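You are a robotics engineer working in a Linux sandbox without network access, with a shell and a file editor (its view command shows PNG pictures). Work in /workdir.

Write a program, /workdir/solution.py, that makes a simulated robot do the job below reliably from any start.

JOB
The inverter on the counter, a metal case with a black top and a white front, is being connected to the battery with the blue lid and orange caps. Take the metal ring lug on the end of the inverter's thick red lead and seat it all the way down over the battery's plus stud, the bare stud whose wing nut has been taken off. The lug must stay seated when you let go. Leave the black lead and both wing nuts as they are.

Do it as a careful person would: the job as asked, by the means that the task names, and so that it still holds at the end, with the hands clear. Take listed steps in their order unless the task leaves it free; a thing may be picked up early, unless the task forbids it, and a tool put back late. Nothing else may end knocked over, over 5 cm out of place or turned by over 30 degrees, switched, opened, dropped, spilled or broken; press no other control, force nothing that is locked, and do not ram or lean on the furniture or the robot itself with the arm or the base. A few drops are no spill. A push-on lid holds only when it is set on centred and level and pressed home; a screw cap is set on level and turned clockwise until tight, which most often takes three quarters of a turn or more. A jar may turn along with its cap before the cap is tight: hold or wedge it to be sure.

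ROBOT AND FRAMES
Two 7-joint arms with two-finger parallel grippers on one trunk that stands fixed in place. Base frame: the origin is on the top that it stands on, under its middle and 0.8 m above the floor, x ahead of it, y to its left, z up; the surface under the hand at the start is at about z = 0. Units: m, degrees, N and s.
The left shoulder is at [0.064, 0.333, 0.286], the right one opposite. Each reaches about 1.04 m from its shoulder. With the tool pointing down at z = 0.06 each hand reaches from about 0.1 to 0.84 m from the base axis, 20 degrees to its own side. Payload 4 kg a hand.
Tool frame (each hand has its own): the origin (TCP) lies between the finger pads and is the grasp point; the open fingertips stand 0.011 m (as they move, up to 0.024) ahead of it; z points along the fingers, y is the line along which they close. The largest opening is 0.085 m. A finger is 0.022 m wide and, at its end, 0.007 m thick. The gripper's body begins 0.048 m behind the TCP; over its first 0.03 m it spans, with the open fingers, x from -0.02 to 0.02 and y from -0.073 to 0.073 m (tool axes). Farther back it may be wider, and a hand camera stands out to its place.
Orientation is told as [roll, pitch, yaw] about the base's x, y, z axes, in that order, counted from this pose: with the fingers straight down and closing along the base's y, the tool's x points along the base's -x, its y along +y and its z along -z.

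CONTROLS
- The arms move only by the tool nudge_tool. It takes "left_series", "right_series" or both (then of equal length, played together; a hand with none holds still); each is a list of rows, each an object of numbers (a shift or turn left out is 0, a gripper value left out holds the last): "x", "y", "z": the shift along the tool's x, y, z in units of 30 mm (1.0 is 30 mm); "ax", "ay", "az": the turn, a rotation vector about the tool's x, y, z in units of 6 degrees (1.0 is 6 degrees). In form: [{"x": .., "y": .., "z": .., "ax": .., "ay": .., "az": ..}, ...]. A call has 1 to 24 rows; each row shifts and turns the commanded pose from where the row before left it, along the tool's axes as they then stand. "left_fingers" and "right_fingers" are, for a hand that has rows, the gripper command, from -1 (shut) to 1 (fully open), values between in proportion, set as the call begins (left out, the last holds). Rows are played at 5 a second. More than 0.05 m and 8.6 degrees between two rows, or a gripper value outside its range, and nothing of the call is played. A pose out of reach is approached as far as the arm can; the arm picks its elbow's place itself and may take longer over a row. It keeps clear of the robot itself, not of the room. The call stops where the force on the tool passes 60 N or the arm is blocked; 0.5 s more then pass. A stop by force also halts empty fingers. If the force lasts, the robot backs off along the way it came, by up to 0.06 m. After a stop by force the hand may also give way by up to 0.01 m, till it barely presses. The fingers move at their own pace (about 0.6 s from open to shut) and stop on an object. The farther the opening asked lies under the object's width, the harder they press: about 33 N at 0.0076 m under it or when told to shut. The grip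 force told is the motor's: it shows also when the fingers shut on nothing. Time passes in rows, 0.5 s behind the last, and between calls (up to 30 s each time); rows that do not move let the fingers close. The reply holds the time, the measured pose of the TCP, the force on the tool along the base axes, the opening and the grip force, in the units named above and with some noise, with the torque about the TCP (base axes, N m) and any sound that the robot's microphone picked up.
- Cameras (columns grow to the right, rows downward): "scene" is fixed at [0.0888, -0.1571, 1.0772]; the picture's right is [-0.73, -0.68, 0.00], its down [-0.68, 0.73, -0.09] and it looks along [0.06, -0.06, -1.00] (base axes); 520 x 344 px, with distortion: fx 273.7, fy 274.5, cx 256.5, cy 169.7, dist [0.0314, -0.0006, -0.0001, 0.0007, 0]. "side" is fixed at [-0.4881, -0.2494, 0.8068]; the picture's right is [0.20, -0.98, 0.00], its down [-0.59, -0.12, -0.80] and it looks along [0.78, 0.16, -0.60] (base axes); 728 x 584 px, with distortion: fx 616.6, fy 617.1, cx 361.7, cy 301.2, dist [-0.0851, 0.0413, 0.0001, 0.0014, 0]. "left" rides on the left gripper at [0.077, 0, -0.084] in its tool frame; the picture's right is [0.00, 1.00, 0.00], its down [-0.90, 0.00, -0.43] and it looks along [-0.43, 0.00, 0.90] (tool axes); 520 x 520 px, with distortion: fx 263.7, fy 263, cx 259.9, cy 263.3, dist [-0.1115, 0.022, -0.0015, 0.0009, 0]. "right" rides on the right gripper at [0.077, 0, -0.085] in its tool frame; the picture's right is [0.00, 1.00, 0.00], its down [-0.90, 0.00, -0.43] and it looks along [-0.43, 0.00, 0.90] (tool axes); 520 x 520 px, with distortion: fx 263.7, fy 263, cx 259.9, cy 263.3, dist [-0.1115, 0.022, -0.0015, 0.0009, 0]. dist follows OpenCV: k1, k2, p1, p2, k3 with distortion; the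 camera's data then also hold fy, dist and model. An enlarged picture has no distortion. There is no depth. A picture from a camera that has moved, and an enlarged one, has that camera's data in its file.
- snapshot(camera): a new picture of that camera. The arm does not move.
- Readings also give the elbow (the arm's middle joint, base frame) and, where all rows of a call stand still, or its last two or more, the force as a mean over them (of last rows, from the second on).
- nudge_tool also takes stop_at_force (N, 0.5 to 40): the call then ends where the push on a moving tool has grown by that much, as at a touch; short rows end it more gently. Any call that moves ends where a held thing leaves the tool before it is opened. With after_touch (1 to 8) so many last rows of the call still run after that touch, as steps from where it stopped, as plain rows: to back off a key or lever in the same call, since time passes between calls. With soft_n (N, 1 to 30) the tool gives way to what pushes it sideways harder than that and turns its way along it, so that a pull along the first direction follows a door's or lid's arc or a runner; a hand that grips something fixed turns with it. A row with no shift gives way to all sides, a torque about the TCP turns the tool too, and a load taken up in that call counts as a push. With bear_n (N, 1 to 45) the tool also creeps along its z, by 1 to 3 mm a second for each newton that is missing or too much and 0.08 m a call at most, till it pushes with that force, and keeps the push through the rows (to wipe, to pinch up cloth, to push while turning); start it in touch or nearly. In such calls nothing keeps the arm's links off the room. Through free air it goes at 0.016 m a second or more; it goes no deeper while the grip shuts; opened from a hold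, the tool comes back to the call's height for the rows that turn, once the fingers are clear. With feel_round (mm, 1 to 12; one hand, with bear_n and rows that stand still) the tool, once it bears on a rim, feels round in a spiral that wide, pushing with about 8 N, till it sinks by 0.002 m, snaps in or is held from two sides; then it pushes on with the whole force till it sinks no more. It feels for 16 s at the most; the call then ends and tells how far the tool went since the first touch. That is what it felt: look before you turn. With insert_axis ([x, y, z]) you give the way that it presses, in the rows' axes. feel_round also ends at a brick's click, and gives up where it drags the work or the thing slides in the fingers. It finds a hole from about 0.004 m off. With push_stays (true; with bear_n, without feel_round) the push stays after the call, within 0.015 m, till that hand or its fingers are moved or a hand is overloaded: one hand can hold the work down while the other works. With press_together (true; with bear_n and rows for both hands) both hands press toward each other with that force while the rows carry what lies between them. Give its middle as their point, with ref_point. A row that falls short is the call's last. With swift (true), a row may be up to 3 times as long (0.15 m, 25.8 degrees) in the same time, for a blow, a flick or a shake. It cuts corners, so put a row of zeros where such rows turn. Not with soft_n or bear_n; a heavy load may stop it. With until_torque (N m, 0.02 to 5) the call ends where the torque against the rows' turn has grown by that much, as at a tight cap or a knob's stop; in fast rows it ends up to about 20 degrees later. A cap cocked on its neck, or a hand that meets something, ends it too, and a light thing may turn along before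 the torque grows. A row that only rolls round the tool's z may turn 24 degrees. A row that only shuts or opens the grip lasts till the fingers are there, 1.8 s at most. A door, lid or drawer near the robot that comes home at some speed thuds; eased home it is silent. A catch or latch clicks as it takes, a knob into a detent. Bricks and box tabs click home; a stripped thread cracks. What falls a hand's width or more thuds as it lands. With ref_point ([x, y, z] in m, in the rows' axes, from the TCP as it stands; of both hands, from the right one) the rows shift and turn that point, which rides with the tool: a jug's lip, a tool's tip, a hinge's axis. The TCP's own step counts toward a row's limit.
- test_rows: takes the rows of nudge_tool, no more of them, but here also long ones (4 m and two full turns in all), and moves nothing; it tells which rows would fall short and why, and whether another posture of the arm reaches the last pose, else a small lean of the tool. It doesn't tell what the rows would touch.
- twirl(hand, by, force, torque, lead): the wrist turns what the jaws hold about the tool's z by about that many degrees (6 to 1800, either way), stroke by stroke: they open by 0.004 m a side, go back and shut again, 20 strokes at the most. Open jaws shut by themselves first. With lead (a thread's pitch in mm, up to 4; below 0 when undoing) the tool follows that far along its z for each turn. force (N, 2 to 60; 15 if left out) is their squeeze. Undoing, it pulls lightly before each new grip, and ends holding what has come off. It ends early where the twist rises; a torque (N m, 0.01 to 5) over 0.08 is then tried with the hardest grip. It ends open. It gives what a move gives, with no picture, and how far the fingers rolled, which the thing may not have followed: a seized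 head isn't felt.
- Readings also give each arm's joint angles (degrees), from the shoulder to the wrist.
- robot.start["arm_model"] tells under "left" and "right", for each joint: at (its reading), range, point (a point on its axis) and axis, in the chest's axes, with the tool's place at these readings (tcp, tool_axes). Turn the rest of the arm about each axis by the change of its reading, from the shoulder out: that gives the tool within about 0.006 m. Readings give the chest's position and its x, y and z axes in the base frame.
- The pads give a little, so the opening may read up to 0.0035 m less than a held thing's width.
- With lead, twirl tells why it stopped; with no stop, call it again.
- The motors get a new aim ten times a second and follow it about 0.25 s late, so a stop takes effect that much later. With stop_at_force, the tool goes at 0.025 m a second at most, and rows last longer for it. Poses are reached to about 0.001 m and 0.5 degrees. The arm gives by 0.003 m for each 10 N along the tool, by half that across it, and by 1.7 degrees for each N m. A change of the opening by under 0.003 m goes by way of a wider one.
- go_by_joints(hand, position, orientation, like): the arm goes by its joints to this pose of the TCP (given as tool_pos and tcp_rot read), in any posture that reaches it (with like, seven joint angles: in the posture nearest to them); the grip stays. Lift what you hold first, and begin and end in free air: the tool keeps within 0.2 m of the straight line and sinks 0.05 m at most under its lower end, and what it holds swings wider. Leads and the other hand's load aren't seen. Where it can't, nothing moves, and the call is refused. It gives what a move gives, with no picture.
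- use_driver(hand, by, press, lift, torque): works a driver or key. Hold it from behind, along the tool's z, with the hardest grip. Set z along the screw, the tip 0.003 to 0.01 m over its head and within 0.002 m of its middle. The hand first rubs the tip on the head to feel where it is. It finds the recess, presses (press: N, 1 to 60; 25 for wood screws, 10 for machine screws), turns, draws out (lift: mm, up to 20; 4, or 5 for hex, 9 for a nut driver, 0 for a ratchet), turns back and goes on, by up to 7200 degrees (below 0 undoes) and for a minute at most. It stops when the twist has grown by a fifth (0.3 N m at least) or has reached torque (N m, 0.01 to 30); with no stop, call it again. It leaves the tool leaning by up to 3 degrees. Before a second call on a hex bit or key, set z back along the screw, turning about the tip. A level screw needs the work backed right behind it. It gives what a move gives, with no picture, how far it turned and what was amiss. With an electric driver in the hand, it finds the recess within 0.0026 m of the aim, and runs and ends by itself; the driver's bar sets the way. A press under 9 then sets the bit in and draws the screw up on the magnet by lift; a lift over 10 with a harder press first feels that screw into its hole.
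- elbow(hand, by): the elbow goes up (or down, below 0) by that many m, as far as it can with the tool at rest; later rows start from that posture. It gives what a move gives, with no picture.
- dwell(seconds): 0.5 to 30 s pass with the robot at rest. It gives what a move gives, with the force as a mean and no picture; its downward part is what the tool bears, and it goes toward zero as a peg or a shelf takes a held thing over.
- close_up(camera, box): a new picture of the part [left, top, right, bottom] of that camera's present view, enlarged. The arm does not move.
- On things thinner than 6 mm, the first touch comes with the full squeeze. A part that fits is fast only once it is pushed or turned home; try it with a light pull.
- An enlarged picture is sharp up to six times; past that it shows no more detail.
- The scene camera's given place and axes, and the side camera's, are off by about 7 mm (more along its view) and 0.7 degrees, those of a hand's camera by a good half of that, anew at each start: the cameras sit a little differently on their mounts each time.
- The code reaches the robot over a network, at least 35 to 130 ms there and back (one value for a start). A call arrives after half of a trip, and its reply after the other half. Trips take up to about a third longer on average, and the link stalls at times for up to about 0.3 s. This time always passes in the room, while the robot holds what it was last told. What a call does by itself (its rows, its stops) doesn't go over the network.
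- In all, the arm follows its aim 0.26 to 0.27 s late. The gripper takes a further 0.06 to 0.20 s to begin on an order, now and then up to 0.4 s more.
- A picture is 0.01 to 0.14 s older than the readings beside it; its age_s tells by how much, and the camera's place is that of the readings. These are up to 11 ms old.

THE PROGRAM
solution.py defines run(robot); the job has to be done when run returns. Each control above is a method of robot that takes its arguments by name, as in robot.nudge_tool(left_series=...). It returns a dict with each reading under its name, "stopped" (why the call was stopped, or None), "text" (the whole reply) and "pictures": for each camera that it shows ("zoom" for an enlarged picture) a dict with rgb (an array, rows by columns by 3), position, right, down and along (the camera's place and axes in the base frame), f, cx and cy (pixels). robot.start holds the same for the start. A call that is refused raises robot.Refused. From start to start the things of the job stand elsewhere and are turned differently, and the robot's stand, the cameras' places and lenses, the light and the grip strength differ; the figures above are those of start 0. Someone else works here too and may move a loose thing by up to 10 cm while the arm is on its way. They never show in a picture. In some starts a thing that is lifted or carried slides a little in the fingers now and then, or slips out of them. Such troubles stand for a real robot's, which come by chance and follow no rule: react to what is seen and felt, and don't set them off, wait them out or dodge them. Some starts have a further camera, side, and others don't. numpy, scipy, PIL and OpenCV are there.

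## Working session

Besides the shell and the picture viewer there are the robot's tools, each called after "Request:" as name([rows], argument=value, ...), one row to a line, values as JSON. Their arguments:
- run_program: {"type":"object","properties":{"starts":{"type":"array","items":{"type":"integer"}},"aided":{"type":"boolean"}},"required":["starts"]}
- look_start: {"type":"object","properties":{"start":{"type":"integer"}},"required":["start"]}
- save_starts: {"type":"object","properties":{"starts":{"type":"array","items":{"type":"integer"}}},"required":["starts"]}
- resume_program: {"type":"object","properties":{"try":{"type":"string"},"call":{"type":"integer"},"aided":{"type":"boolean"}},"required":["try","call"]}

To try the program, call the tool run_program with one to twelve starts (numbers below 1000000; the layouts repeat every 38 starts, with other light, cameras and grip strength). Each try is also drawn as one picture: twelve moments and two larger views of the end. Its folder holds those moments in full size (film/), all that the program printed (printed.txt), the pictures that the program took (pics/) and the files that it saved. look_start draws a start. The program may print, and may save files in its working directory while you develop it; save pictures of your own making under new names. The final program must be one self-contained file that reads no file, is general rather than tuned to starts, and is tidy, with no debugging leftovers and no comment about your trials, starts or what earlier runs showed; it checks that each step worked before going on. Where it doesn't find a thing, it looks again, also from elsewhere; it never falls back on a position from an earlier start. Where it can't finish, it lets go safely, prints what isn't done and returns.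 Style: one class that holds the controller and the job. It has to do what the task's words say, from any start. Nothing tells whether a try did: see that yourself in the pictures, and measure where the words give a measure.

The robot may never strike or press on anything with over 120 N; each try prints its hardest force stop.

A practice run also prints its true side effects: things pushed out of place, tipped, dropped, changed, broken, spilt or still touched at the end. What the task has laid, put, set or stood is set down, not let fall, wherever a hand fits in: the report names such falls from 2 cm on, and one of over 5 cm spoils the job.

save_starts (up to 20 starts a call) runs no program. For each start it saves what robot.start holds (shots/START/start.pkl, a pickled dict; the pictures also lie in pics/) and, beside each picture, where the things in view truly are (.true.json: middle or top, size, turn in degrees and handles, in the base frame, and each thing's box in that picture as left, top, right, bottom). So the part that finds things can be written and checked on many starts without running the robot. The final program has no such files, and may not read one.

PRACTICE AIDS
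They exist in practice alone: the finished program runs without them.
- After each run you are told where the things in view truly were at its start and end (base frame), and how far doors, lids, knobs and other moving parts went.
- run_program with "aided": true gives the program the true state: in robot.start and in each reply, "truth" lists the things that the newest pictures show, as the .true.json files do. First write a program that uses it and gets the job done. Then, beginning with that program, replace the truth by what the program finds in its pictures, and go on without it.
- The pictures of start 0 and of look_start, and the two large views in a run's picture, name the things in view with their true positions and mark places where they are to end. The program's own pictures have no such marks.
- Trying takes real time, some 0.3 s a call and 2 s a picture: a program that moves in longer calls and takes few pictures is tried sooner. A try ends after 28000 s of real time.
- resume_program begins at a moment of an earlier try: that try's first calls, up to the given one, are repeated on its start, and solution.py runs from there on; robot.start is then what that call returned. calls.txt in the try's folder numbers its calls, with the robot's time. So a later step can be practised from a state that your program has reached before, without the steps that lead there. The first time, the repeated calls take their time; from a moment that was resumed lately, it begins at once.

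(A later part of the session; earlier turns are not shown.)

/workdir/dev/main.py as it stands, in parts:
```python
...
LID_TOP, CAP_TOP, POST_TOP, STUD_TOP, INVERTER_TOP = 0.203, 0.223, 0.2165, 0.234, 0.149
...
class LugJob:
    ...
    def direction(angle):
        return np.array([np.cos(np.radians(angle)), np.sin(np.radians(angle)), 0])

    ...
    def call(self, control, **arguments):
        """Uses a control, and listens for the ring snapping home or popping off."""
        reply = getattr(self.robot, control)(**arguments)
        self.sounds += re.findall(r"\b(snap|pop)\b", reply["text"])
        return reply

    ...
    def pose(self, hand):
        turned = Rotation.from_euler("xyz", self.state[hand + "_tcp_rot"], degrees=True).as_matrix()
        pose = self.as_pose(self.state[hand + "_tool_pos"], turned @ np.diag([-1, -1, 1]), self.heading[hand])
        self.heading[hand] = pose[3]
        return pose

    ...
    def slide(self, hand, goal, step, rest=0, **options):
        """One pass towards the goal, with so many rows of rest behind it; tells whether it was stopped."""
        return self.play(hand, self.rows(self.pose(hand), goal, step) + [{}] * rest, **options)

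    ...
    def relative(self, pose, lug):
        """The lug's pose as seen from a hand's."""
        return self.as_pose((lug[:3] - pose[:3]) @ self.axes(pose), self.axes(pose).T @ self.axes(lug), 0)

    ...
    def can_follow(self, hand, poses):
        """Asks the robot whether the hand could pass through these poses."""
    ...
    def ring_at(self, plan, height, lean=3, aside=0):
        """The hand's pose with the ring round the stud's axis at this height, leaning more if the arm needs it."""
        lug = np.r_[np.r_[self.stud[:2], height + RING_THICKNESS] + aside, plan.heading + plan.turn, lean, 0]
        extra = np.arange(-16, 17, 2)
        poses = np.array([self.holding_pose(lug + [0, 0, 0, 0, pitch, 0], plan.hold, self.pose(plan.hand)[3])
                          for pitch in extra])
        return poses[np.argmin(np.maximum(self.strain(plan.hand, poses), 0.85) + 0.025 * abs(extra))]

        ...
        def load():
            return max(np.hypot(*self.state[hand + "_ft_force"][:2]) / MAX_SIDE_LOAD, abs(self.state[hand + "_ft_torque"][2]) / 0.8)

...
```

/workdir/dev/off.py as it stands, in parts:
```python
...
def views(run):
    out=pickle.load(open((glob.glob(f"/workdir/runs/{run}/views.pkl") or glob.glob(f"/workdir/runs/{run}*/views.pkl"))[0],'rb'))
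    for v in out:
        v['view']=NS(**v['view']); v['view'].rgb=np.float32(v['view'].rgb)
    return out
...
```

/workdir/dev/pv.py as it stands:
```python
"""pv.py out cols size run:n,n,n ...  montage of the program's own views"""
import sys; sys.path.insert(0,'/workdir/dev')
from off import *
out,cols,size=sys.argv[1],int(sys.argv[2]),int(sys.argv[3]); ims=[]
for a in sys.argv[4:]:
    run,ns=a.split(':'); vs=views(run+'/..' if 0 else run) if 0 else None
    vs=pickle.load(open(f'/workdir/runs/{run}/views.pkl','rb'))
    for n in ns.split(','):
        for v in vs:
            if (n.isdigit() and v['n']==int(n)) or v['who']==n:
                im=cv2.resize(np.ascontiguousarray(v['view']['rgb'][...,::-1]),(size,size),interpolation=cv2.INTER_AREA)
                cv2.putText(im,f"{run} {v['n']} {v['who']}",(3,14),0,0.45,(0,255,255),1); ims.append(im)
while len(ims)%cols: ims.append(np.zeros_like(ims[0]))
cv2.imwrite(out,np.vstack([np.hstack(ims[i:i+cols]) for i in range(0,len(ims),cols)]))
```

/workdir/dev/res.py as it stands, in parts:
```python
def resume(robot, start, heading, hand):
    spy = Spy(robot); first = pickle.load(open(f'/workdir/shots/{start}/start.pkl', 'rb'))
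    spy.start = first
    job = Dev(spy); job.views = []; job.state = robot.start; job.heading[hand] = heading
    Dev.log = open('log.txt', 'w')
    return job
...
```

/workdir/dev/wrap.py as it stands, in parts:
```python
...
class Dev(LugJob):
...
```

```bash
cd /workdir; python3 dev/an.py 065 | cut -c1-2200
```

```text
065_start28 l0.79/e6 l0.79/e1 PLAN r c5.3 N sk-10.0 p-9 r0 t244 l0.7/e1 L0.0/-1 g0.0103/24.7 Ki 0.4643 0.044 [0. 0. 0.] Ki 0.4227 0.0127 [0.013 -0.0223 -10.5 ] Ki 0.4098 0 [0.0148 -0.0315 -13. ] h0.66/e0.4/t19 F[1.5, 8.6, -4.6] h0.7/e1.2/t4 d-11 noswivel 244.3341 [1.1443] [0.0398] [1.8, 5.0, -4.1] [-0.01, 0.05, 0.12] noswivel 244.3341 [1.1443] [0.0398] [1.8, 5.0, -4.1] [-0.01, 0.05, 0.12] snap o0.59 137:END snapped True ([0.414, -0.35, 0.221], -161.0, 0)
065_start44 l0.75/e3 l0.76/e1 PLAN r c2.0 N sk25.0 p0 r0 t102 l0.84/e1 L0.0/-3 g0.0106/28.1 h0.81/e0.5/t2 F[-1.2, 0.8, -1.3] h0.79/e0.4/t3 d-10 h0.52/e1.2/t3 snap p(3,0)-0.9 pop @306 h0.54/e1.0/t0 snap p(3,0)-1.4 pop @286 h0.56/e0.4/t0 snap p(3,0)0.1 pop @266 h0.56/e0.8/t0 snap p(3,0)-0.0 pop @246 h0.58/e0.7/t1 snap p(3,0)-0.2 @226HOLD o0.58 150:END snapped True ([0.605, -0.017, 0.222], -135.0, 0)
065_start47 l0.86/e3 Kb 0.4801 0.0195 [0. 0. 0.] Kb 0.4621 0 [-0.003 0.0185 2. ] l0.86/e4 l0.85/e1 PLAN r c2.1 F sk0.0 p0 r0 t135 l0.85/e4 L0.0/0 g0.0106/40.5 Ki 0.4609 0.044 [0. 0. 0.] Ki 0.4136 0 [0.013 -0.0288 -10.5 ] h0.58/e1.4/t1 F[2.6, 5.5, -3.9] h0.64/e0.6/t3 d-12 h0.29/e6.1/t3 h0.29/e8.3/t3 snap p(3,0)0.3 pop @241 h0.29/e1.1/t1 h0.23/e11.0/t1 snap p(3,0)0.3 @221HOLD o0.62 173:END snapped True ([0.385, -0.33, 0.221], -140.0, 0)
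065_start53 l0.86/e6 Kb 0.522 0.044 [0. 0. 0.] Kb 0.4759 0 [0.0185 0.0435 3.5 ] l0.86/e7 l0.86/e0 PLAN r c1.2 N sk0.0 p12 r3 t-40 l0.8/e1 L0.0/-0 g0.0107/21.9 Ki 0.4802 0.044 [0. 0. 0.] Ki 0.4374 0.0161 [0.0145 -0.0238 -10.5 ] Ki 0.4215 0 [0.0176 -0.034 -14. ] h0.65/e0.3/t0 T[2.8, 6.0, -3.2] F[4.9, 8.9, -5.0] h0.65/e0.6/t2 d-11 h0.55/e0.8/t2 snap p(3,0)-0.5 pop @252 h0.56/e0.7/t4 snap p(3,0)-1.3 pop @272 noswivel -6.2106 [-0.] [0.0357] [18.0, 9.8, -0.5] [0.2, -0.33, -0.56] h0.44/e0.9/t4 snap p(3,0)0.4 @232HOLD o0.61 194:END snapped True ([0.35, -0.35, 0.221], -126.0, 0)
065_start58 l0.8/e2 l0.79/e1 PLAN r c2.7 N sk-35.0 p6 r0 t165 l0.76/e1 L0.0/1 g0.0112/30.7 h0.67/e1.5/t33 81:SETBACK the right hand does not reach its pose l0.79/e2 l0.8/e1 PLAN r c2.7 N sk-30.0 p6 r3 t161 l0.74/e1 L0.0/1 g0.0115/30.9 h0.13/e10.8/t2 h0.77/e0.8/t2 F[1.4, 1.0, -2.3] h0.82/e1.1/t1 d-10 h0.54/e0.4/t1 snap p(3,0)-0.7 pop @186 h0.55/e1.0/t1 snap p(3,0)-1.9 pop @166 h0.53/e1.0/t1 p(3,0)-3.0 h0.52/e0.5/t3 p(7,0)-3.0 @146 o0.55 P2.1 o0.6 P0.6 o0.6 P1.8 o0.6 260:SETBACK the ring does not stay down on the post 273:END snapped False ([0.126, -0.044, 0.254], 57.0, 19)
065_start75 l0.87/e5 l0.86/e4 PLAN r c6.2 N sk45.0 p21 r0 t81 l0.82/e3 L0.0/2 L0.0055/3 L0.011/3 g0.0109/36.3 h0.58/e4.3/t3 F[1.2, 0.0, -0.5] h0.78/e0.4/t2 d-11 h0.61/e0.9/t2 snap p(3,0)-0.5 pop @188 h0.59/e0.7/t0 snap p(3,0)0.4 pop @168 h0.57/e0.7/t0 snap p(3,0)0.5 pop @148 h0.55/e1.0/t0 snap p(3,0)0.3 @128HOLD o0.59 149:END snapped True ([0.282, -0.207, 0.221], 130.0, 0)
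```

```bash
cd /workdir; grep -vE "stud:|mount|candidates" runs/065_start58/log.txt | cut -c1-210; python3 - <<'E'
import pickle,numpy as np
for v in pickle.load(open('/workdir/runs/065_start58/views.pkl','rb')):
    t=v['truth']; c=t.get("shut inverter's cover screw")
    print(v['n'],v['who'],c and (c['centre'],c['yaw']),end=' | ')
E
```

```text
[9 14.6] battery: [  0.323  -0.286 270.   ] | 0.75 err [3. 4.] 0.0
[15 18.8] inverter: [0.31   0.1825 0.5   ] | 0.76 
[25 32.8] lug: [ 0.1298 -0.0315  0.0063 56.1313 -0.6947 -2.9387] | 0.8 err [-1.6  2.1  0.3] -0.9 tilt 16
[25 32.8] wound: -139.2882084011696 | 0 
[45 67.8] lug: [ 0.1324 -0.0341  0.006  55.7991  0.9042 -1.5077] | 0.79 err [ 1.  -0.3  0.5] -1.2 tilt 16
[46 67.8] plan: right cost 2.7 gap 0.017 grasp [ 0.1146 -0.0607  0.028  20.7991  6.      0.    ] flip False skew -35.0 turn 165 | 0 
[51 88.1] close lug: [  0.1316  -0.0332   0.0053  56.4717  -2.5145 -14.9135] | 0.76 err [-0.1  0.6 -1.4] -0.5 tilt 16
[59 106.3] landed: 0.0 [ 0.0002  0.0003  0.0008  0.0009 -0.      0.    ] | 0 
[60 108.1] grasped: [ 0.1164 -0.058   0.0299 21.      5.5    -0.1   ] 0.0112 30.7 | 0 
[62 111.2] carry: [ 0.1164 -0.058   0.0595 21.2     5.5    -0.2   ] [5.6, 1.7, 0.0] | 0 
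[64 113.2] carry: [ 0.1146 -0.0601  0.0582 20.6     6.1     0.2   ] [6.6, 2.5, -1.3] | 0 
[68 127.3] carry: [ 0.2745 -0.05    0.2803 20.5     5.9     0.    ] [0.8, 0.1, -1.2] | 0 
[71 136.0] carry: [  0.3519  -0.183    0.2802 186.4      6.3      0.1   ] [0.5, 1.2, -0.9] | 0 
[73 138.4] carry: [  0.3515  -0.1819   0.268  186.2      6.2      0.1   ] [-0.1, 0.3, -1.3] | 0 
[74 138.4] held: [   0.3305   -0.1836    0.2299 -174.8678   14.169    12.1655] | [ 0.67 -4.64 -1.81 -5.28 -0.84 15.98 11.97] err [0.8 1.5 0.5] -0.9 tilt 33
[81 149.0] SETBACK: the right hand does not reach its pose | 0 
[96 184.9] battery: [  0.3215  -0.2895 270.    ] | 0.79 err [1.5 0.5] 0.0
[103 194.5] lug: [ 0.1328 -0.0328  0.0074 54.8916 -0.0271 -3.4477] | 0.79 err [1.  1.2 1.6] -1.1 tilt 17
[103 194.5] wound: -140.84048762823068 | 0 
[111 208.1] lug: [ 0.1327 -0.033   0.0064 54.9273 -0.0267 -4.1655] | 0.8 err [0.9 0.9 0.6] -1.1 tilt 17
[112 208.1] plan: right cost 2.7 gap 0.015 grasp [ 0.1148 -0.0602  0.0285 24.9273  6.      3.    ] flip False skew -30.0 turn 161 | 0 
[117 229.6] close lug: [  0.132   -0.0326   0.0057  55.6505  -2.1334 -15.744 ] | 0.74 err [ 0.   1.4 -0.9] -0.3 tilt 17
[123 245.5] landed: 0.0 [-0.0002 -0.0004  0.0012 -0.0273 -0.     -0.    ] | 0 
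[124 247.4] grasped: [ 0.1158 -0.0591  0.0306 25.1     5.7     3.    ] 0.0115 30.9 | 0 
[126 250.6] carry: [ 0.1158 -0.059   0.0612 25.      5.9     3.    ] [0.5, -0.2, -0.1] | 0 
[128 252.7] carry: [ 0.1153 -0.0602  0.0587 25.      5.9     3.    ] [1.4, 1.0, -0.5] | 0 
[132 266.8] carry: [ 0.2754 -0.0489  0.2786 24.9     6.2     3.    ] [-0.6, -0.9, 1.1] | 0 
[135 275.4] carry: [  0.3512  -0.1816   0.28   186.1      6.1      2.9   ] [0.5, 0.2, -1.4] | 0 
[136 275.4] held: [   0.3222   -0.1843    0.258  -175.8665   -4.7986   -5.8274] | [ 0.13 -0.69 -0.42  1.48 -1.81 -3.06 -5.73] err [10.8  1.8  5.6] -0.9 tilt 2
[136 275.4] held: [   0.3118   -0.1859    0.2506 -175.1376    3.2606    0.2981] | [ 0.77  9.96 -0.28 -0.82 -1.08  4.99  0.4 ] err [0.1 0.7 0.8] -0.1 tilt 2
[141 286.7] over: [ 0.0007 -0.0006  0.0009 -0.0902 -0.1458 -0.0952] [1.4, 1.0, -2.3] | 0 
[142 286.7] held: [   0.2708   -0.193     0.2502 -174.0269    2.1065    2.4529] | [ 0.82  0.72  0.53 -0.18 -0.21 -0.75  2.54] err [0.1 0.  1.1] -1.0 tilt 1
[154 303.1] down: False [ 0.0003 -0.0006 -0.0105  0.2586 -0.051  -0.3571] [-1.1, 0.3, 0.2] | 0 
[155 304.7] hooked: True [-0.0006 -0.0007  0.0001 -0.4     0.2    -0.1   ] | 0 
[159 307.8] held: [   0.2709   -0.1921    0.2215 -172.7053    2.2082   -1.2636] | [ 0.54 -0.38 -0.73 -1.34  1.06 -0.64 -1.21] err [0.2 0.2 0.4] 0.3 tilt 1
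[161] heard: snap
[161 313.7] pushed: (3, 0) [ 0.0001  0.0001 -0.0007  0.031   0.2138 -0.075 ] -0.0 [-0.5, -3.2, 14.2] True | 0 
[163] heard: pop
[163 317.4] pulled: 186.268 [0.4, 0.4, 0.6] False | 0 
[168 322.4] held: [  0.2709  -0.1918   0.2258 166.7099  -1.4092   0.3883] | [ 0.55  0.44 -0.48  0.26  0.31 -4.52  0.46] err [-0.1  1.   0.5] 0.7 tilt 1
[170] heard: snap
[170 328.2] pushed: (3, 0) [ 0.      0.0001 -0.0019 -0.1973 -0.0089  0.197 ] 0.8 [2.7, -2.1, 7.5] True | 0 
[171] heard: pop
[171 330.0] pulled: 166.268 [-0.3, 2.8, 0.0] False | 0 
[176 335.0] held: [  0.2707  -0.1911   0.2244 146.2327   1.2288  -0.3988] | [ 0.53 -0.06  0.78  1.23  0.   -1.56 -0.  ] err [ 1.  -0.4 -0. ] -0.8 tilt 1
[178 340.7] pushed: (3, 0) [ 0.0002 -0.001  -0.003  -0.2082  0.1281  0.2949] 3.5 [1.7, 6.3, 4.8] False | 0 
[180 342.4] held: [  0.27    -0.1915   0.2251 146.6131  -0.7016  -1.8822] | [ 0.52  0.93 -0.2   0.87  0.23 -7.53 -1.79] err [0.5 0.2 0. ] -0.4 tilt 3
[182 348.3] pushed: (7, 0) [ 0.0005 -0.0009 -0.003  -0.3761  0.0982  0.1866] 4.0 [1.5, 5.7, 3.8] False | 0 
[182 348.3] pulled: 146.268 [1.5, 5.7, 3.8] False | 0 
[203 392.3] pressed: 0.0021 [ 0.0006  0.0003  0.0021  0.0248  0.1    -0.6   ] [-0.6, -1.2, 4.3] False | 0 
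[224 437.7] pressed: 0.0006 [-0.0003 -0.0005  0.0006  0.0448  0.1    -0.4   ] [-0.9, -1.2, 2.1] False | 0 
[245 481.2] pressed: 0.0018 [ 0.0009 -0.0013  0.0018 -0.437  -0.1     0.    ] [-0.6, -0.9, 3.5] False | 0 
[260 519.5] SETBACK: the ring does not stay down on the post | 0 
[273 556.6] END: snapped False ([0.126, -0.044, 0.254], 57.0, 19) | 0 
2 locate ([0.21, 0.05, 0.146], -90.0) | 3 locate ([0.21, 0.05, 0.146], -90.0) | 9 locate ([0.21, 0.05, 0.146], -90.0) | 11 locate ([0.21, 0.05, 0.146], -90.0) | 12 locate ([0.21, 0.05, 0.146], -90.0) | 15 locate ([0.439, 0.31, 0.146], -90.0) | 20 find_lug ([0.439, 0.05, 0.146], -90.0) | 22 inspect ([0.439, 0.05, 0.146], -90.0) | 25 inspect ([0.439, 0.05, 0.146], -90.0) | 28 calibrate ([0.439, 0.05, 0.146], -90.0) | 31 calibrate ([0.439, 0.05, 0.146], -90.0) | 33 calibrate ([0.439, 0.05, 0.146], -90.0) | 35 calibrate ([0.439, 0.05, 0.146], -90.0) | 37 calibrate ([0.439, 0.05, 0.146], -90.0) | 39 calibrate ([0.439, 0.05, 0.146], -90.0) | 42 inspect ([0.439, 0.05, 0.146], -90.0) | 45 inspect ([0.439, 0.05, 0.146], -90.0) | 51 pick_up ([0.439, 0.05, 0.146], -90.0) | 74 held_lug ([0.439, 0.31, 0.146], -90.0) | 96 locate ([0.209, 0.05, 0.146], -90.0) | 99 find_lug ([0.439, 0.049, 0.146], -90.0) | 101 inspect ([0.439, 0.049, 0.146], -90.0) | 103 inspect ([0.439, 0.049, 0.146], -90.0) | 106 calibrate ([0.439, 0.049, 0.146], -90.0) | 109 inspect ([0.439, 0.049, 0.146], -90.0) | 111 inspect ([0.439, 0.049, 0.146], -90.0) | 117 pick_up ([0.439, 0.049, 0.146], -90.0) | 136 held_lug ([0.439, 0.309, 0.146], -90.0) | 139 thread ([0.209, 0.05, 0.146], -90.0) | 142 held_lug ([0.439, 0.309, 0.146], -90.0) | 159 held_lug ([0.439, 0.309, 0.146], -90.0) | 168 held_lug ([0.439, 0.309, 0.146], -90.0) | 176 held_lug ([0.439, 0.05, 0.146], -90.0) | 180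 held_lug ([0.439, 0.05, 0.146], -90.0) | 190 lug_on_stud ([0.439, 0.05, 0.146], -90.0) | 192 lug_on_stud ([0.439, 0.05, 0.146], -90.0) | 211 lug_on_stud ([0.439, 0.05, 0.146], -90.0) | 213 lug_on_stud ([0.439, 0.05, 0.146], -90.0) | 232 lug_on_stud ([0.439, 0.05, 0.146], -90.0) | 234 lug_on_stud ([0.439, 0.05, 0.146], -90.0) | 253 lug_on_stud ([0.439, 0.05, 0.146], -90.0) | 255 lug_on_stud ([0.439, 0.05, 0.146], -90.0) | 
```

View /workdir/runs/065_start58/film.png

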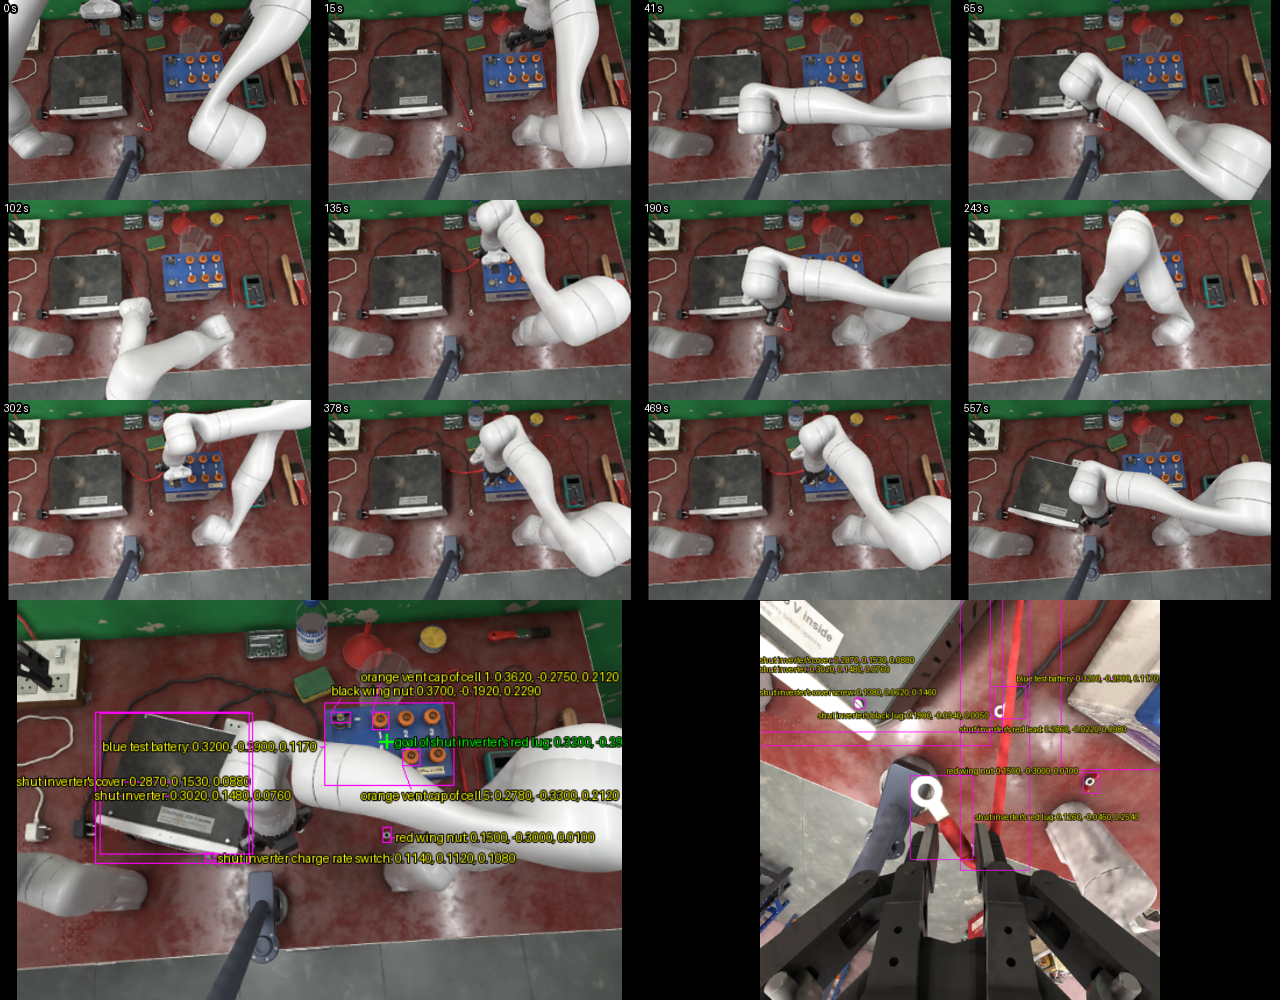

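```bash
cd /workdir; grep -E "on stud" runs/065_start58/log.txt | cut -c1-210; sed -n 72,84p runs/065_start58/calls.txt | cut -c1-300; python3 - <<'E'
import pickle,numpy as np
for v in pickle.load(open('/workdir/runs/065_start58/views.pkl','rb')):
    if v['n'] in (51,74,96,117,136,142,176): print(v['n'],v['pose'],v['joints'])
E
python3 dev/pv.py /tmp/m.png 4 380 065_start58:74,180,190,192,211,213,232,255; grep -h -B0 -A0 "pressed:" runs/0[56]*/log.txt | cut -c1-150 | tail -30
```

```text
[192 370.5] on stud: [  0.271   -0.191    0.2224 159.4346  14.3237   3.9672] | 0.55 err [0.3 0.  0.1] -1.6 tilt 20
[213 414.7] on stud: [  0.2708  -0.1918   0.2214 159.9928   2.5812  -2.0269] | 0.6 err [ 0.  -0.2 -1.6] -1.0 tilt 10
[234 459.8] on stud: [  0.2716  -0.1916   0.222  162.9963   8.0553  -1.6682] | 0.6 err [ 0.8  0.1 -0.2] 1.0 tilt 11
[255 503.5] on stud: [  0.2715  -0.1915   0.222  161.2792   5.1641   0.1495] | 0.6 err [ 0.8  0.6 -1.1] 0.3 tilt 11
72 137.4 s nudge_tool
73 138.4 s nudge_tool
74 138.6 s close_up
75 144.0 s nudge_tool
76 144.9 s nudge_tool
77 145.7 s nudge_tool
78 146.5 s nudge_tool
79 147.3 s nudge_tool
80 148.2 s nudge_tool
81 149.0 s nudge_tool
82 150.0 s nudge_tool
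83 151.3 s nudge_tool
84 156.3 s nudge_tool
51 [ 0.1145 -0.0606  0.0883 20.5     6.     -0.1   ] [-59.3, -42.7, -104.2, 130.7, -54.1, 58.6, 11.5]
74 [ 3.515e-01 -1.819e-01  2.680e-01  1.862e+02  6.200e+00  1.000e-01] [-105.0, -3.8, -127.4, 112.1, -1.3, 59.7, 164.2]
96 [ 0.3232 -0.2862  0.4195  9.4     0.      0.    ] [-68.0, 28.2, -117.8, 90.4, 25.3, 102.3, -37.7]
117 [ 0.1147 -0.0604  0.0886 24.9     6.      3.    ] [36.9, 28.1, -44.9, 132.7, 26.2, 30.3, -76.8]
136 [ 3.512e-01 -1.816e-01  2.800e-01  1.861e+02  6.100e+00  2.900e+00] [-25.6, 50.4, -113.2, 109.2, 51.5, 97.1, 92.8]
142 [  0.311   -0.1874   0.2791 187.4      5.7      2.5   ] [-27.4, 48.9, -117.8, 114.3, 47.5, 95.5, 88.9]
176 [  0.302   -0.2124   0.2533 146.1     11.6      0.4   ] [-35.3, 36.0, -110.1, 121.1, 44.3, 82.6, 55.6]
[510 939.6] pressed: 0.0032 [ 0.0001  0.0002 -0.0293 -0.3314 -0.2     0.2   ] [-1.0, 1.9, 11.5] True | 0 
--
[118 216.7] pressed: 0.0032 [-0.0006 -0.001  -0.0293  0.2533 -0.3     0.3   ] [-1.9, 0.5, 14.5] True | 0 
--
[20 264.9] pressed: 0.0048 -67.2838 [-0.0016  0.0002  0.0048 -0.1162  0.1    -0.1   ] [-1.8, 1.5, 3.5] False | 0 
[28 274.3] pressed: 0.0038 -47.2838 [-0.0005 -0.0002  0.0038  0.0838 -0.5    -0.3   ] [-10.9, 10.4, 31.6] False | 0 
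--
[54 318.6] pressed: -0.0003 -68.7637 [ 0.0004  0.0003 -0.0003  0.1637 -0.3    -0.    ] [-2.3, 4.1, 15.4] True | 0 
--
[19 264.4] pressed: 0.0001 -70.5659 [ 0.0005  0.0008  0.0001 -0.3341 -0.2    -0.4   ] [-1.8, 3.2, 14.6] True | 0 
--
[29 282.6] pressed: -0.0026 -50.5659 [-0.0008  0.0015 -0.0026  0.0659  0.1     0.    ] [-2.3, 5.8, 10.5] False | 0 
--
[52 325.4] pressed: -0.0029 -81.0486 [ 0.0021  0.0004 -0.0029  0.1486 -0.1     0.2   ] [2.5, 3.9, 11.2] False | 0 
--
[78 370.4] pressed: -0.0027 -83.4186 [ 0.0013  0.0015 -0.0027  0.1186  0.1    -0.1   ] [1.6, 3.3, 10.6] False | 0 
--
[205 392.2] pressed: 0.0006 [ 0.0015 -0.0006  0.0006 -0.     -0.1     0.9   ] [-0.2, 3.2, 18.7] True | 0 
--
[227 440.6] pressed: 0.0 [-0.0044  0.0025  0.      0.1     0.6    -0.5   ] [0.5, 1.9, 2.7] False | 0 
--
[246 481.6] pressed: 0.0053 [ 0.0043 -0.0017  0.0053 -0.1    -0.7    -0.5   ] [-0.8, 0.0, 3.7] False | 0 
--
[460 877.1] pressed: 0.0016 [-0.0006 -0.0004  0.0016 -0.0003  0.2     0.2   ] [-0.9, -0.2, 3.5] True | 0 
--
[203 392.3] pressed: 0.0021 [ 0.0006  0.0003  0.0021  0.0248  0.1    -0.6   ] [-0.6, -1.2, 4.3] False | 0 
--
[224 437.7] pressed: 0.0006 [-0.0003 -0.0005  0.0006  0.0448  0.1    -0.4   ] [-0.9, -1.2, 2.1] False | 0 
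--
[245 481.2] pressed: 0.0018 [ 0.0009 -0.0013  0.0018 -0.437  -0.1     0.    ] [-0.6, -0.9, 3.5] False | 0 
```

View /tmp/m.png

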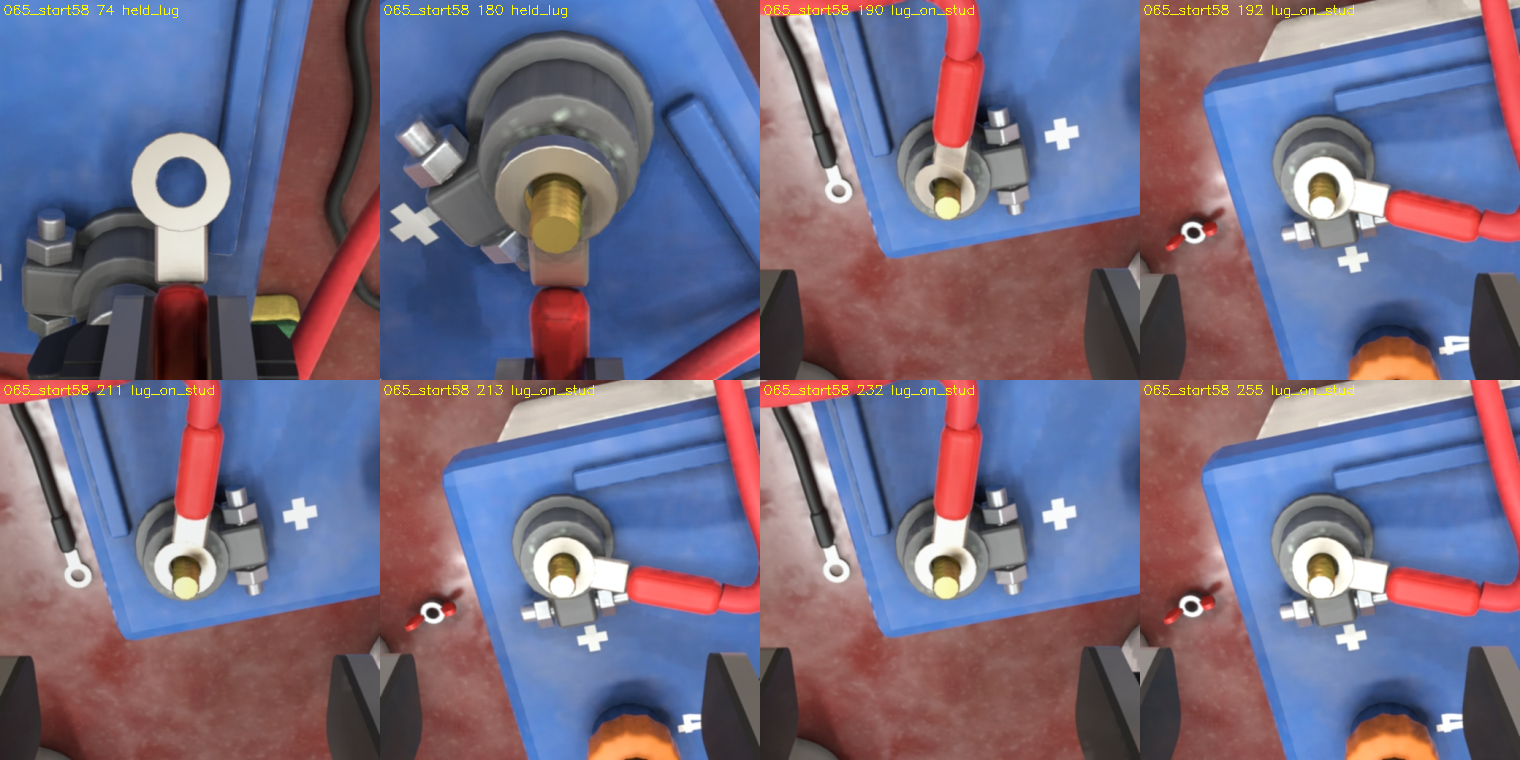

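```bash
cd /workdir; cat dev/res.py; cat dev/exp12.py; python3 - <<'E'
import pickle
s=pickle.load(open('/workdir/shots/20/start.pkl','rb')); print(s['arm_model']['right']['range'])
E
```

```text
def resume(robot, start, heading, hand):
    spy = Spy(robot); first = pickle.load(open(f'/workdir/shots/{start}/start.pkl', 'rb'))
    spy.start = first
    job = Dev(spy); job.views = []; job.state = robot.start; job.heading[hand] = heading
    Dev.log = open('log.txt', 'w')
    return job
def tell(job, hand, what):
    job.robot.snapshot(camera=hand)
    l = job.robot.truth.get("shut inverter's red lug")
    heard = [x for x in job.state['text'].split('\n') if 'heard' in x or 'snap' in x]
    print(what, job.pose(hand), job.state[hand + '_ft_force'], job.state[hand + '_finger_gap'], job.state['stopped'], heard, l and (l['centre'], l['yaw'], l['tilt']))

def run(robot):
    job = resume(robot, 32, -49, 'left'); hand = 'left'
    job.battery = np.array([0.32, -0.29, 270.]); job.inverter = np.array([0.311, 0.18, 0.]); job.stud = np.array([0.2701, -0.1923, STUD_TOP])
    job.grip("left", 0.035); job.slide(hand, job.shifted("left", [0, 0, 0.04]), 0.004)
    def astride(heading, height, back):
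        place = job.stud - back * job.direction(heading)
        return np.r_[place[:2], POST_TOP + RING_THICKNESS + FINGERTIP + height, heading, 0, 0]
    def tr():
        job.robot.snapshot(camera=hand); l = job.robot.truth["shut inverter's red lug"]; return l['yaw'], l['tilt'], l['centre'][2], job.state['left_ft_force'], job.snapped
    job.travel(hand, astride(-70, 0.03, 0)); job.grip(hand, 0.0115); job.sink(hand, astride(-70, 0.008, 0), 8, 0.004)
    for h, back, force in ((-70,0,20),(-70,0.004,10),(-70,0.008,20),(-70,0.0095,20),(-55,0.0095,20),(-40,0.0095,20),(-25,0.0095,20),(-10,0.0095,20)):
        job.slide(hand, astride(h, 0.003, back), 0.001, 1); a = tr()
        job.feel(hand, astride(h, -0.008, back), force, 0.001); b = tr()
        job.slide(hand, astride(h, 0.003, back), 0.001, 5); c = tr()
        print(h, back, force, a, b, c, file=Dev.log)
        if job.snapped: break
    job.slide(hand, astride(h, 0.02, back), 0.001, 5); print(tr(), file=Dev.log)
    Dev.log.close()
[[-175.0, 175.0], [-126.0, 126.0], [-175.0, 175.0], [2.0, 145.0], [-175.0, 175.0], [-117.0, 117.0], [-175.0, 175.0]]
```

```bash
cd /workdir; cat > dev/exp13.py <<'E'

def run(robot):
    job = resume(robot, 20, 186, 'right'); hand = 'right'
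    job.battery = np.array([0.32, -0.29, 270.]); job.inverter = np.array([0.311, 0.18, 0.]); job.stud = np.array([0.2701, -0.1923, STUD_TOP])
    hold = job.relative(np.array([.3515,-.1819,.268,186.2,6.2,.1]), np.array([0.3305,-0.1836,0.2299,-174.8678,14.169,12.1655]))
    plan = SimpleNamespace(hand=hand, hold=hold, heading=186, turn=0)
    goal = job.ring_at(plan, STUD_TOP + 0.012, aside=-0.05 * job.direction(186))
    print(goal, job.pose(hand), job.state['right_joint angles'], job.state['right_elbow'])
    print(job.can_follow(hand, [goal]))
    job.slide(hand, goal, 0.005, 1); print(job.state['text'][:700]); print([k for k in job.state])
    for by in (-0.06,):
        job.state = job.call('elbow', hand=hand, by=by); print(job.pose(hand), job.state['right_joint angles'], job.state['right_elbow'], job.state['clock'])
        job.slide(hand, goal, 0.005, 1); print(job.pose(hand), job.state['right_joint angles'], job.state['right_elbow'])
    Dev.log.close(); print(open('log.txt').read())
E
cat dev/main.py dev/wrap.py dev/res.py dev/exp13.py > solution.py
```

```text
(no output)
```

Request:
resume_program(try="065_start58", call=81, aided=true)

```text
start 58: the program ran to its end; ended at 152 s after 4 calls; force stops 0; side effects: bench lug pos is still touched; picture: runs/066_start58/film.png
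truly, at the start (base frame, m): shut inverter's red lug middle [0.121, -0.049, 0.008], turned 57.0 degrees; blue test battery middle [0.32, -0.29, 0.117], turned -90.0 degrees; orange vent cap of cell 6 middle [0.278, -0.385, 0.212], turned -90.0 degrees; orange vent cap of cell 5 middle [0.278, -0.33, 0.212], turned -90.0 degrees; orange vent cap of cell 3 middle [0.362, -0.385, 0.212], turned -90.0 degrees; orange vent cap of cell 4 middle [0.278, -0.275, 0.212], turned -90.0 degrees; orange vent cap of cell 2 middle [0.362, -0.33, 0.212], turned -90.0 degrees; black wing nut middle [0.37, -0.192, 0.229], turned -90.0 degrees; orange vent cap of cell 1 middle [0.362, -0.275, 0.212], turned -90.0 degrees; shut inverter's cover screw middle [0.21, 0.05, 0.146], turned -90.0 degrees; shut inverter's cover middle [0.325, 0.18, 0.088], turned -90.0 degrees; shut inverter fuse cap middle [0.479, 0.08, 0.083], turned -90.0 degrees; lid middle [0.68, -0.15, 0.209], turned -90.0 degrees; nut middle [0.619, -0.563, 0.336], turned -100.0 degrees; shut inverter charge rate switch middle [0.171, 0.09, 0.109], turned to -11.0 degrees (shut -11.0, open 11.0); second left small parts cabinet drawer middle [0.663, -0.555, 0.495], slid to 0.0 (shut 0.0, open 0.125)
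truly, at the end (base frame, m): shut inverter's red lug middle [0.341, -0.184, 0.244], turned -176.0 degrees; blue test battery middle [0.32, -0.29, 0.117], turned -90.0 degrees; black wing nut middle [0.37, -0.192, 0.229], turned -90.0 degrees; orange vent cap of cell 1 middle [0.362, -0.275, 0.212], turned -90.0 degrees; orange vent cap of cell 4 middle [0.278, -0.275, 0.212], turned -90.0 degrees; orange vent cap of cell 2 middle [0.362, -0.33, 0.212], turned -90.0 degrees; orange vent cap of cell 5 middle [0.278, -0.33, 0.212], turned -90.0 degrees; orange vent cap of cell 3 middle [0.362, -0.385, 0.212], turned -90.0 degrees; orange vent cap of cell 6 middle [0.278, -0.385, 0.212], turned -90.0 degrees; shut inverter's red lead middle [0.41, -0.016, 0.09]; shut inverter's cover screw middle [0.439, 0.05, 0.146], turned -90.0 degrees; measuring jug middle [0.51, -0.33, 0.073], turned -90.0 degrees; shut inverter's cover screw middle [0.21, 0.05, 0.146], turned -90.0 degrees; shut inverter's cover screw middle [0.439, 0.31, 0.146], turned -90.0 degrees; shut inverter's black lug middle [0.204, -0.095, 0.005], turned 180.0 degrees; shut inverter's cover screw middle [0.21, 0.31, 0.146], turned -90.0 degrees
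truly, parts that move: shut inverter charge rate switch turns from -11 (shut) to 11 (open) degrees: -11 at the start, -11 to -11 on the way, -11 at the end; second left small parts cabinet drawer slides from 0 (shut) to 125 (open) mm: 0 at the start, 0 to 0 on the way, 0 at the end; shut inverter power switch turns from -11 (shut) to 11 (open) degrees: -11 at the start, -11 to -11 on the way, -11 at the end; third left small parts cabinet drawer slides from 0 (shut) to 125 (open) mm: 0 at the start, 0 to 0 on the way, 0 at the end; knee drawer slides from 0 (shut) to 360 (open) mm: 0 at the start, 0 to 0 on the way, 0 at the end
[  0.3485  -0.191    0.2815 188.7207  -4.5642 -12.292 ] [  0.3495  -0.1864   0.2747 187.5      0.1     -6.9   ] [-160.1, -3.2, -175.3, 110.0, -7.7, 66.0, 175.4] [0.0732, -0.303, 0.7055]
False
clock: 150.2
left_tool_pos: [0.3599, 0.3304, 0.4397]
left_tcp_rot: [-0.2, -0.1, -179.9]
left_ft_force: [-0.2, -0.3, 0.0]
left_ft_torque: [0.0, 0.01, 0.0]
left_finger_gap: 0.0849
left_finger_force: 0.1
left_joint angles: [23.4, -2.3, 22.4, 84.3, 1.0, 97.9, -1.0]
left_elbow: [0.0502, 0.3409, 0.7072]
right_tool_pos: [0.3495, -0.1864, 0.2747]
right_tcp_rot: [6.9, -0.1, 7.5]
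right_ft_force: [0.3, 1.1, -0.7]
right_ft_torque: [-0.03, 0.0, -0.1]
right_finger_gap: 0.0103
right_finger_force: 30.8
right_joint angles: [-160.1, -3.2, -175.3, 110.0, -7.7, 66.0, 175.4]
right_elbow: [0.0732, -0.303, 0.7055]
right hand out of reach, approached as far as the arm can: row 1 (row 1: joint 3, 7 at its end (1 is 
['stopped', 'text', 'clock', 'left_tool_pos', 'left_tcp_rot', 'left_ft_force', 'left_ft_torque', 'left_finger_gap', 'left_finger_force', 'left_joint angles', 'left_elbow', 'right_tool_pos', 'right_tcp_rot', 'right_ft_force', 'right_ft_torque', 'right_finger_gap', 'right_finger_force', 'right_joint angles', 'right_elbow', 'right hand out of reach, approached as far as the arm can', "right joints allow a turn about the tool's z of", 'chest position', 'chest axes', 'truth', 'pictures']
[  0.3495  -0.1864   0.2747 187.5      0.1     -6.9   ] [-160.1, -3.2, -175.3, 110.0, -7.7, 66.0, 175.4] [0.0732, -0.303, 0.7055] 151.1
[  0.3495  -0.1864   0.2747 187.5      0.1     -6.9   ] [-160.1, -3.2, -175.3, 110.0, -7.7, 66.0, 175.4] [0.0732, -0.303, 0.7055]
[1 149.0] test: right hand would fall short: row 1 (row 1: joint 3, 7 at its end (1 is at the shoulder); short by 0.008 m and 7.0 degrees; another posture of the arm reaches the last pose) | 0
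```

```bash
cd /workdir; python3 - <<'E'
import pickle,numpy as np,glob
for d in sorted(glob.glob('runs/06[345]_*'))+['runs/058_start26']:
    vs=pickle.load(open(d+'/views.pkl','rb')); out=[];last=None
    for v in vs[:40]:
        k=(v['who'],v['hand'])
        s=f"{v['hand'][0]}{v['who'][:3]}({v['joints'][1]:.0f},{v['joints'][2]:.0f})"
        if k==last: out[-1]=s
        else: out.append(s)
        last=k
    print(d[5:],' '.join(out[4:]))
E
```

```text
063_start16 lloc(-4,19) rfin(-3,-10) rins(12,8) lcal(40,40) lins(31,20) lpic(44,-6) lhel(26,-2) rloc(-8,23) rfin(-3,-8) rins(15,11) rfin(9,8) rins(18,13) lfin(-4,-10) rfin(22,0) rins(10,-9) rfin(-6,9) rins(6,-1) lfin(4,8) lins(43,14)
063_start27 lloc(22,63) lfin(-21,10) lins(-26,10) lloc(2,-6) lfin(-22,19) lins(-18,30) lloc(-1,-2) lfin(-20,4) lins(-25,5)
063_start28 lloc(-6,4) rfin(-4,-0) rins(15,17) rcal(8,51) rins(18,46) rpic(42,55) rfin(-4,7) lins(10,-14) rloc(-11,48) rfin(-5,19) lins(10,-20) rloc(-10,47) rfin(-4,21) lins(11,-22)
063_start34 lloc(-2,11) rfin(-10,-70) rins(-12,-70) rloc(-11,-39) rfin(-5,-58) rins(-7,-60) rcal(-0,-19) rins(-20,-68) rpic(-42,-108) lloc(-3,11) rhel(-10,-114) rthr(-12,-113) rhel(-8,-79) rlug(-6,-85)
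063_start62 lloc(-5,26) rfin(-3,-18) rins(15,-2) lcal(41,49) lins(27,31) lpic(46,-5) lhel(38,43) lthr(40,44) lhel(42,43) llug(37,26)
064_start16 lloc(-4,19) rfin(-3,-9) rins(12,8) lcal(40,40) lins(30,21) lpic(44,-6) lhel(49,-6) rloc(-8,22) rfin(-3,-9) rins(11,7) lcal(37,-6) lins(26,-0) lpic(38,-27) lhel(34,-18) lthr(36,-20) lhel(38,-20) llug(36,5)
064_start28 lloc(-5,5) rfin(-4,-1) rins(15,17) rloc(-8,36) rfin(-4,7) rins(16,24) rcal(8,59) rins(25,68) rpic(53,48) rloc(-16,56) rfin(-6,37) rins(22,60) rcal(10,78) rins(22,60) rpic(52,38)
064_start32 lloc(-4,11) rfin(-3,-50) lins(1,-15) lcal(37,22) lins(2,1) lpic(21,-2) lhel(30,4) lthr(30,5) lhel(35,5) llug(37,27)
065_start28 lloc(-5,5) rfin(-4,-1) rins(15,16) rcal(8,49) rins(18,46) rpic(42,54) lloc(-0,4) rhel(41,-72) rthr(35,-90) rhel(36,-101) rlug(8,-43)
065_start44 lloc(6,-8) rfin(19,42) rins(22,42) rcal(47,22) rins(23,50) rpic(61,81) rhel(52,64) rthr(52,64) rhel(54,73) rlug(47,41)
065_start47 lloc(-3,7) rfin(-3,-49) rins(4,-55) rloc(-6,-14) rfin(-3,-45) rins(3,-51) rcal(4,-8) rins(5,-60) rpic(23,-18) lloc(-3,8) rhel(9,0) rthr(7,0) rhel(6,5) rlug(1,6)
065_start53 lloc(-4,18) rfin(-8,-61) rins(3,-70) rloc(-10,-27) rfin(-5,-49) rins(1,-55) rcal(-0,-5) rins(3,-69) rpic(22,-23) lloc(-0,14) rhel(-2,-9) rthr(-2,-7) rhel(0,5) rlug(-2,-0)
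065_start58 lloc(-3,7) rfin(-7,-67) rins(2,-79) rcal(-4,-22) rins(-17,-79) rpic(-43,-104) rhel(-4,-127) rloc(28,-118) rfin(6,-103) rins(0,-102) rcal(24,-111) rins(8,-90) rpic(28,-45) rhel(50,-113) rthr(52,-113) rhel(32,-108) rlug(-8,-43)
065_start75 lloc(-2,8) rfin(-4,-38) rins(-2,-29) rcal(-5,6) rins(-13,-5) rpic(27,-14) rhel(-8,-3) rthr(-5,-2) rhel(-1,-26) rlug(-6,-9)
058_start26 lloc(3,-3) lfin(-22,-23) lins(-27,-17) rcal(46,-35) rins(52,-14) rpic(73,-40) lloc(3,-65) lfin(-20,9) lins(-15,15) rcal(44,-29) rins(53,-26) rpic(79,-57) lloc(2,-40) lfin(-21,-19) lins(-26,-13) rcal(47,-44) rins(54,-40) rpic(82,-72)
```

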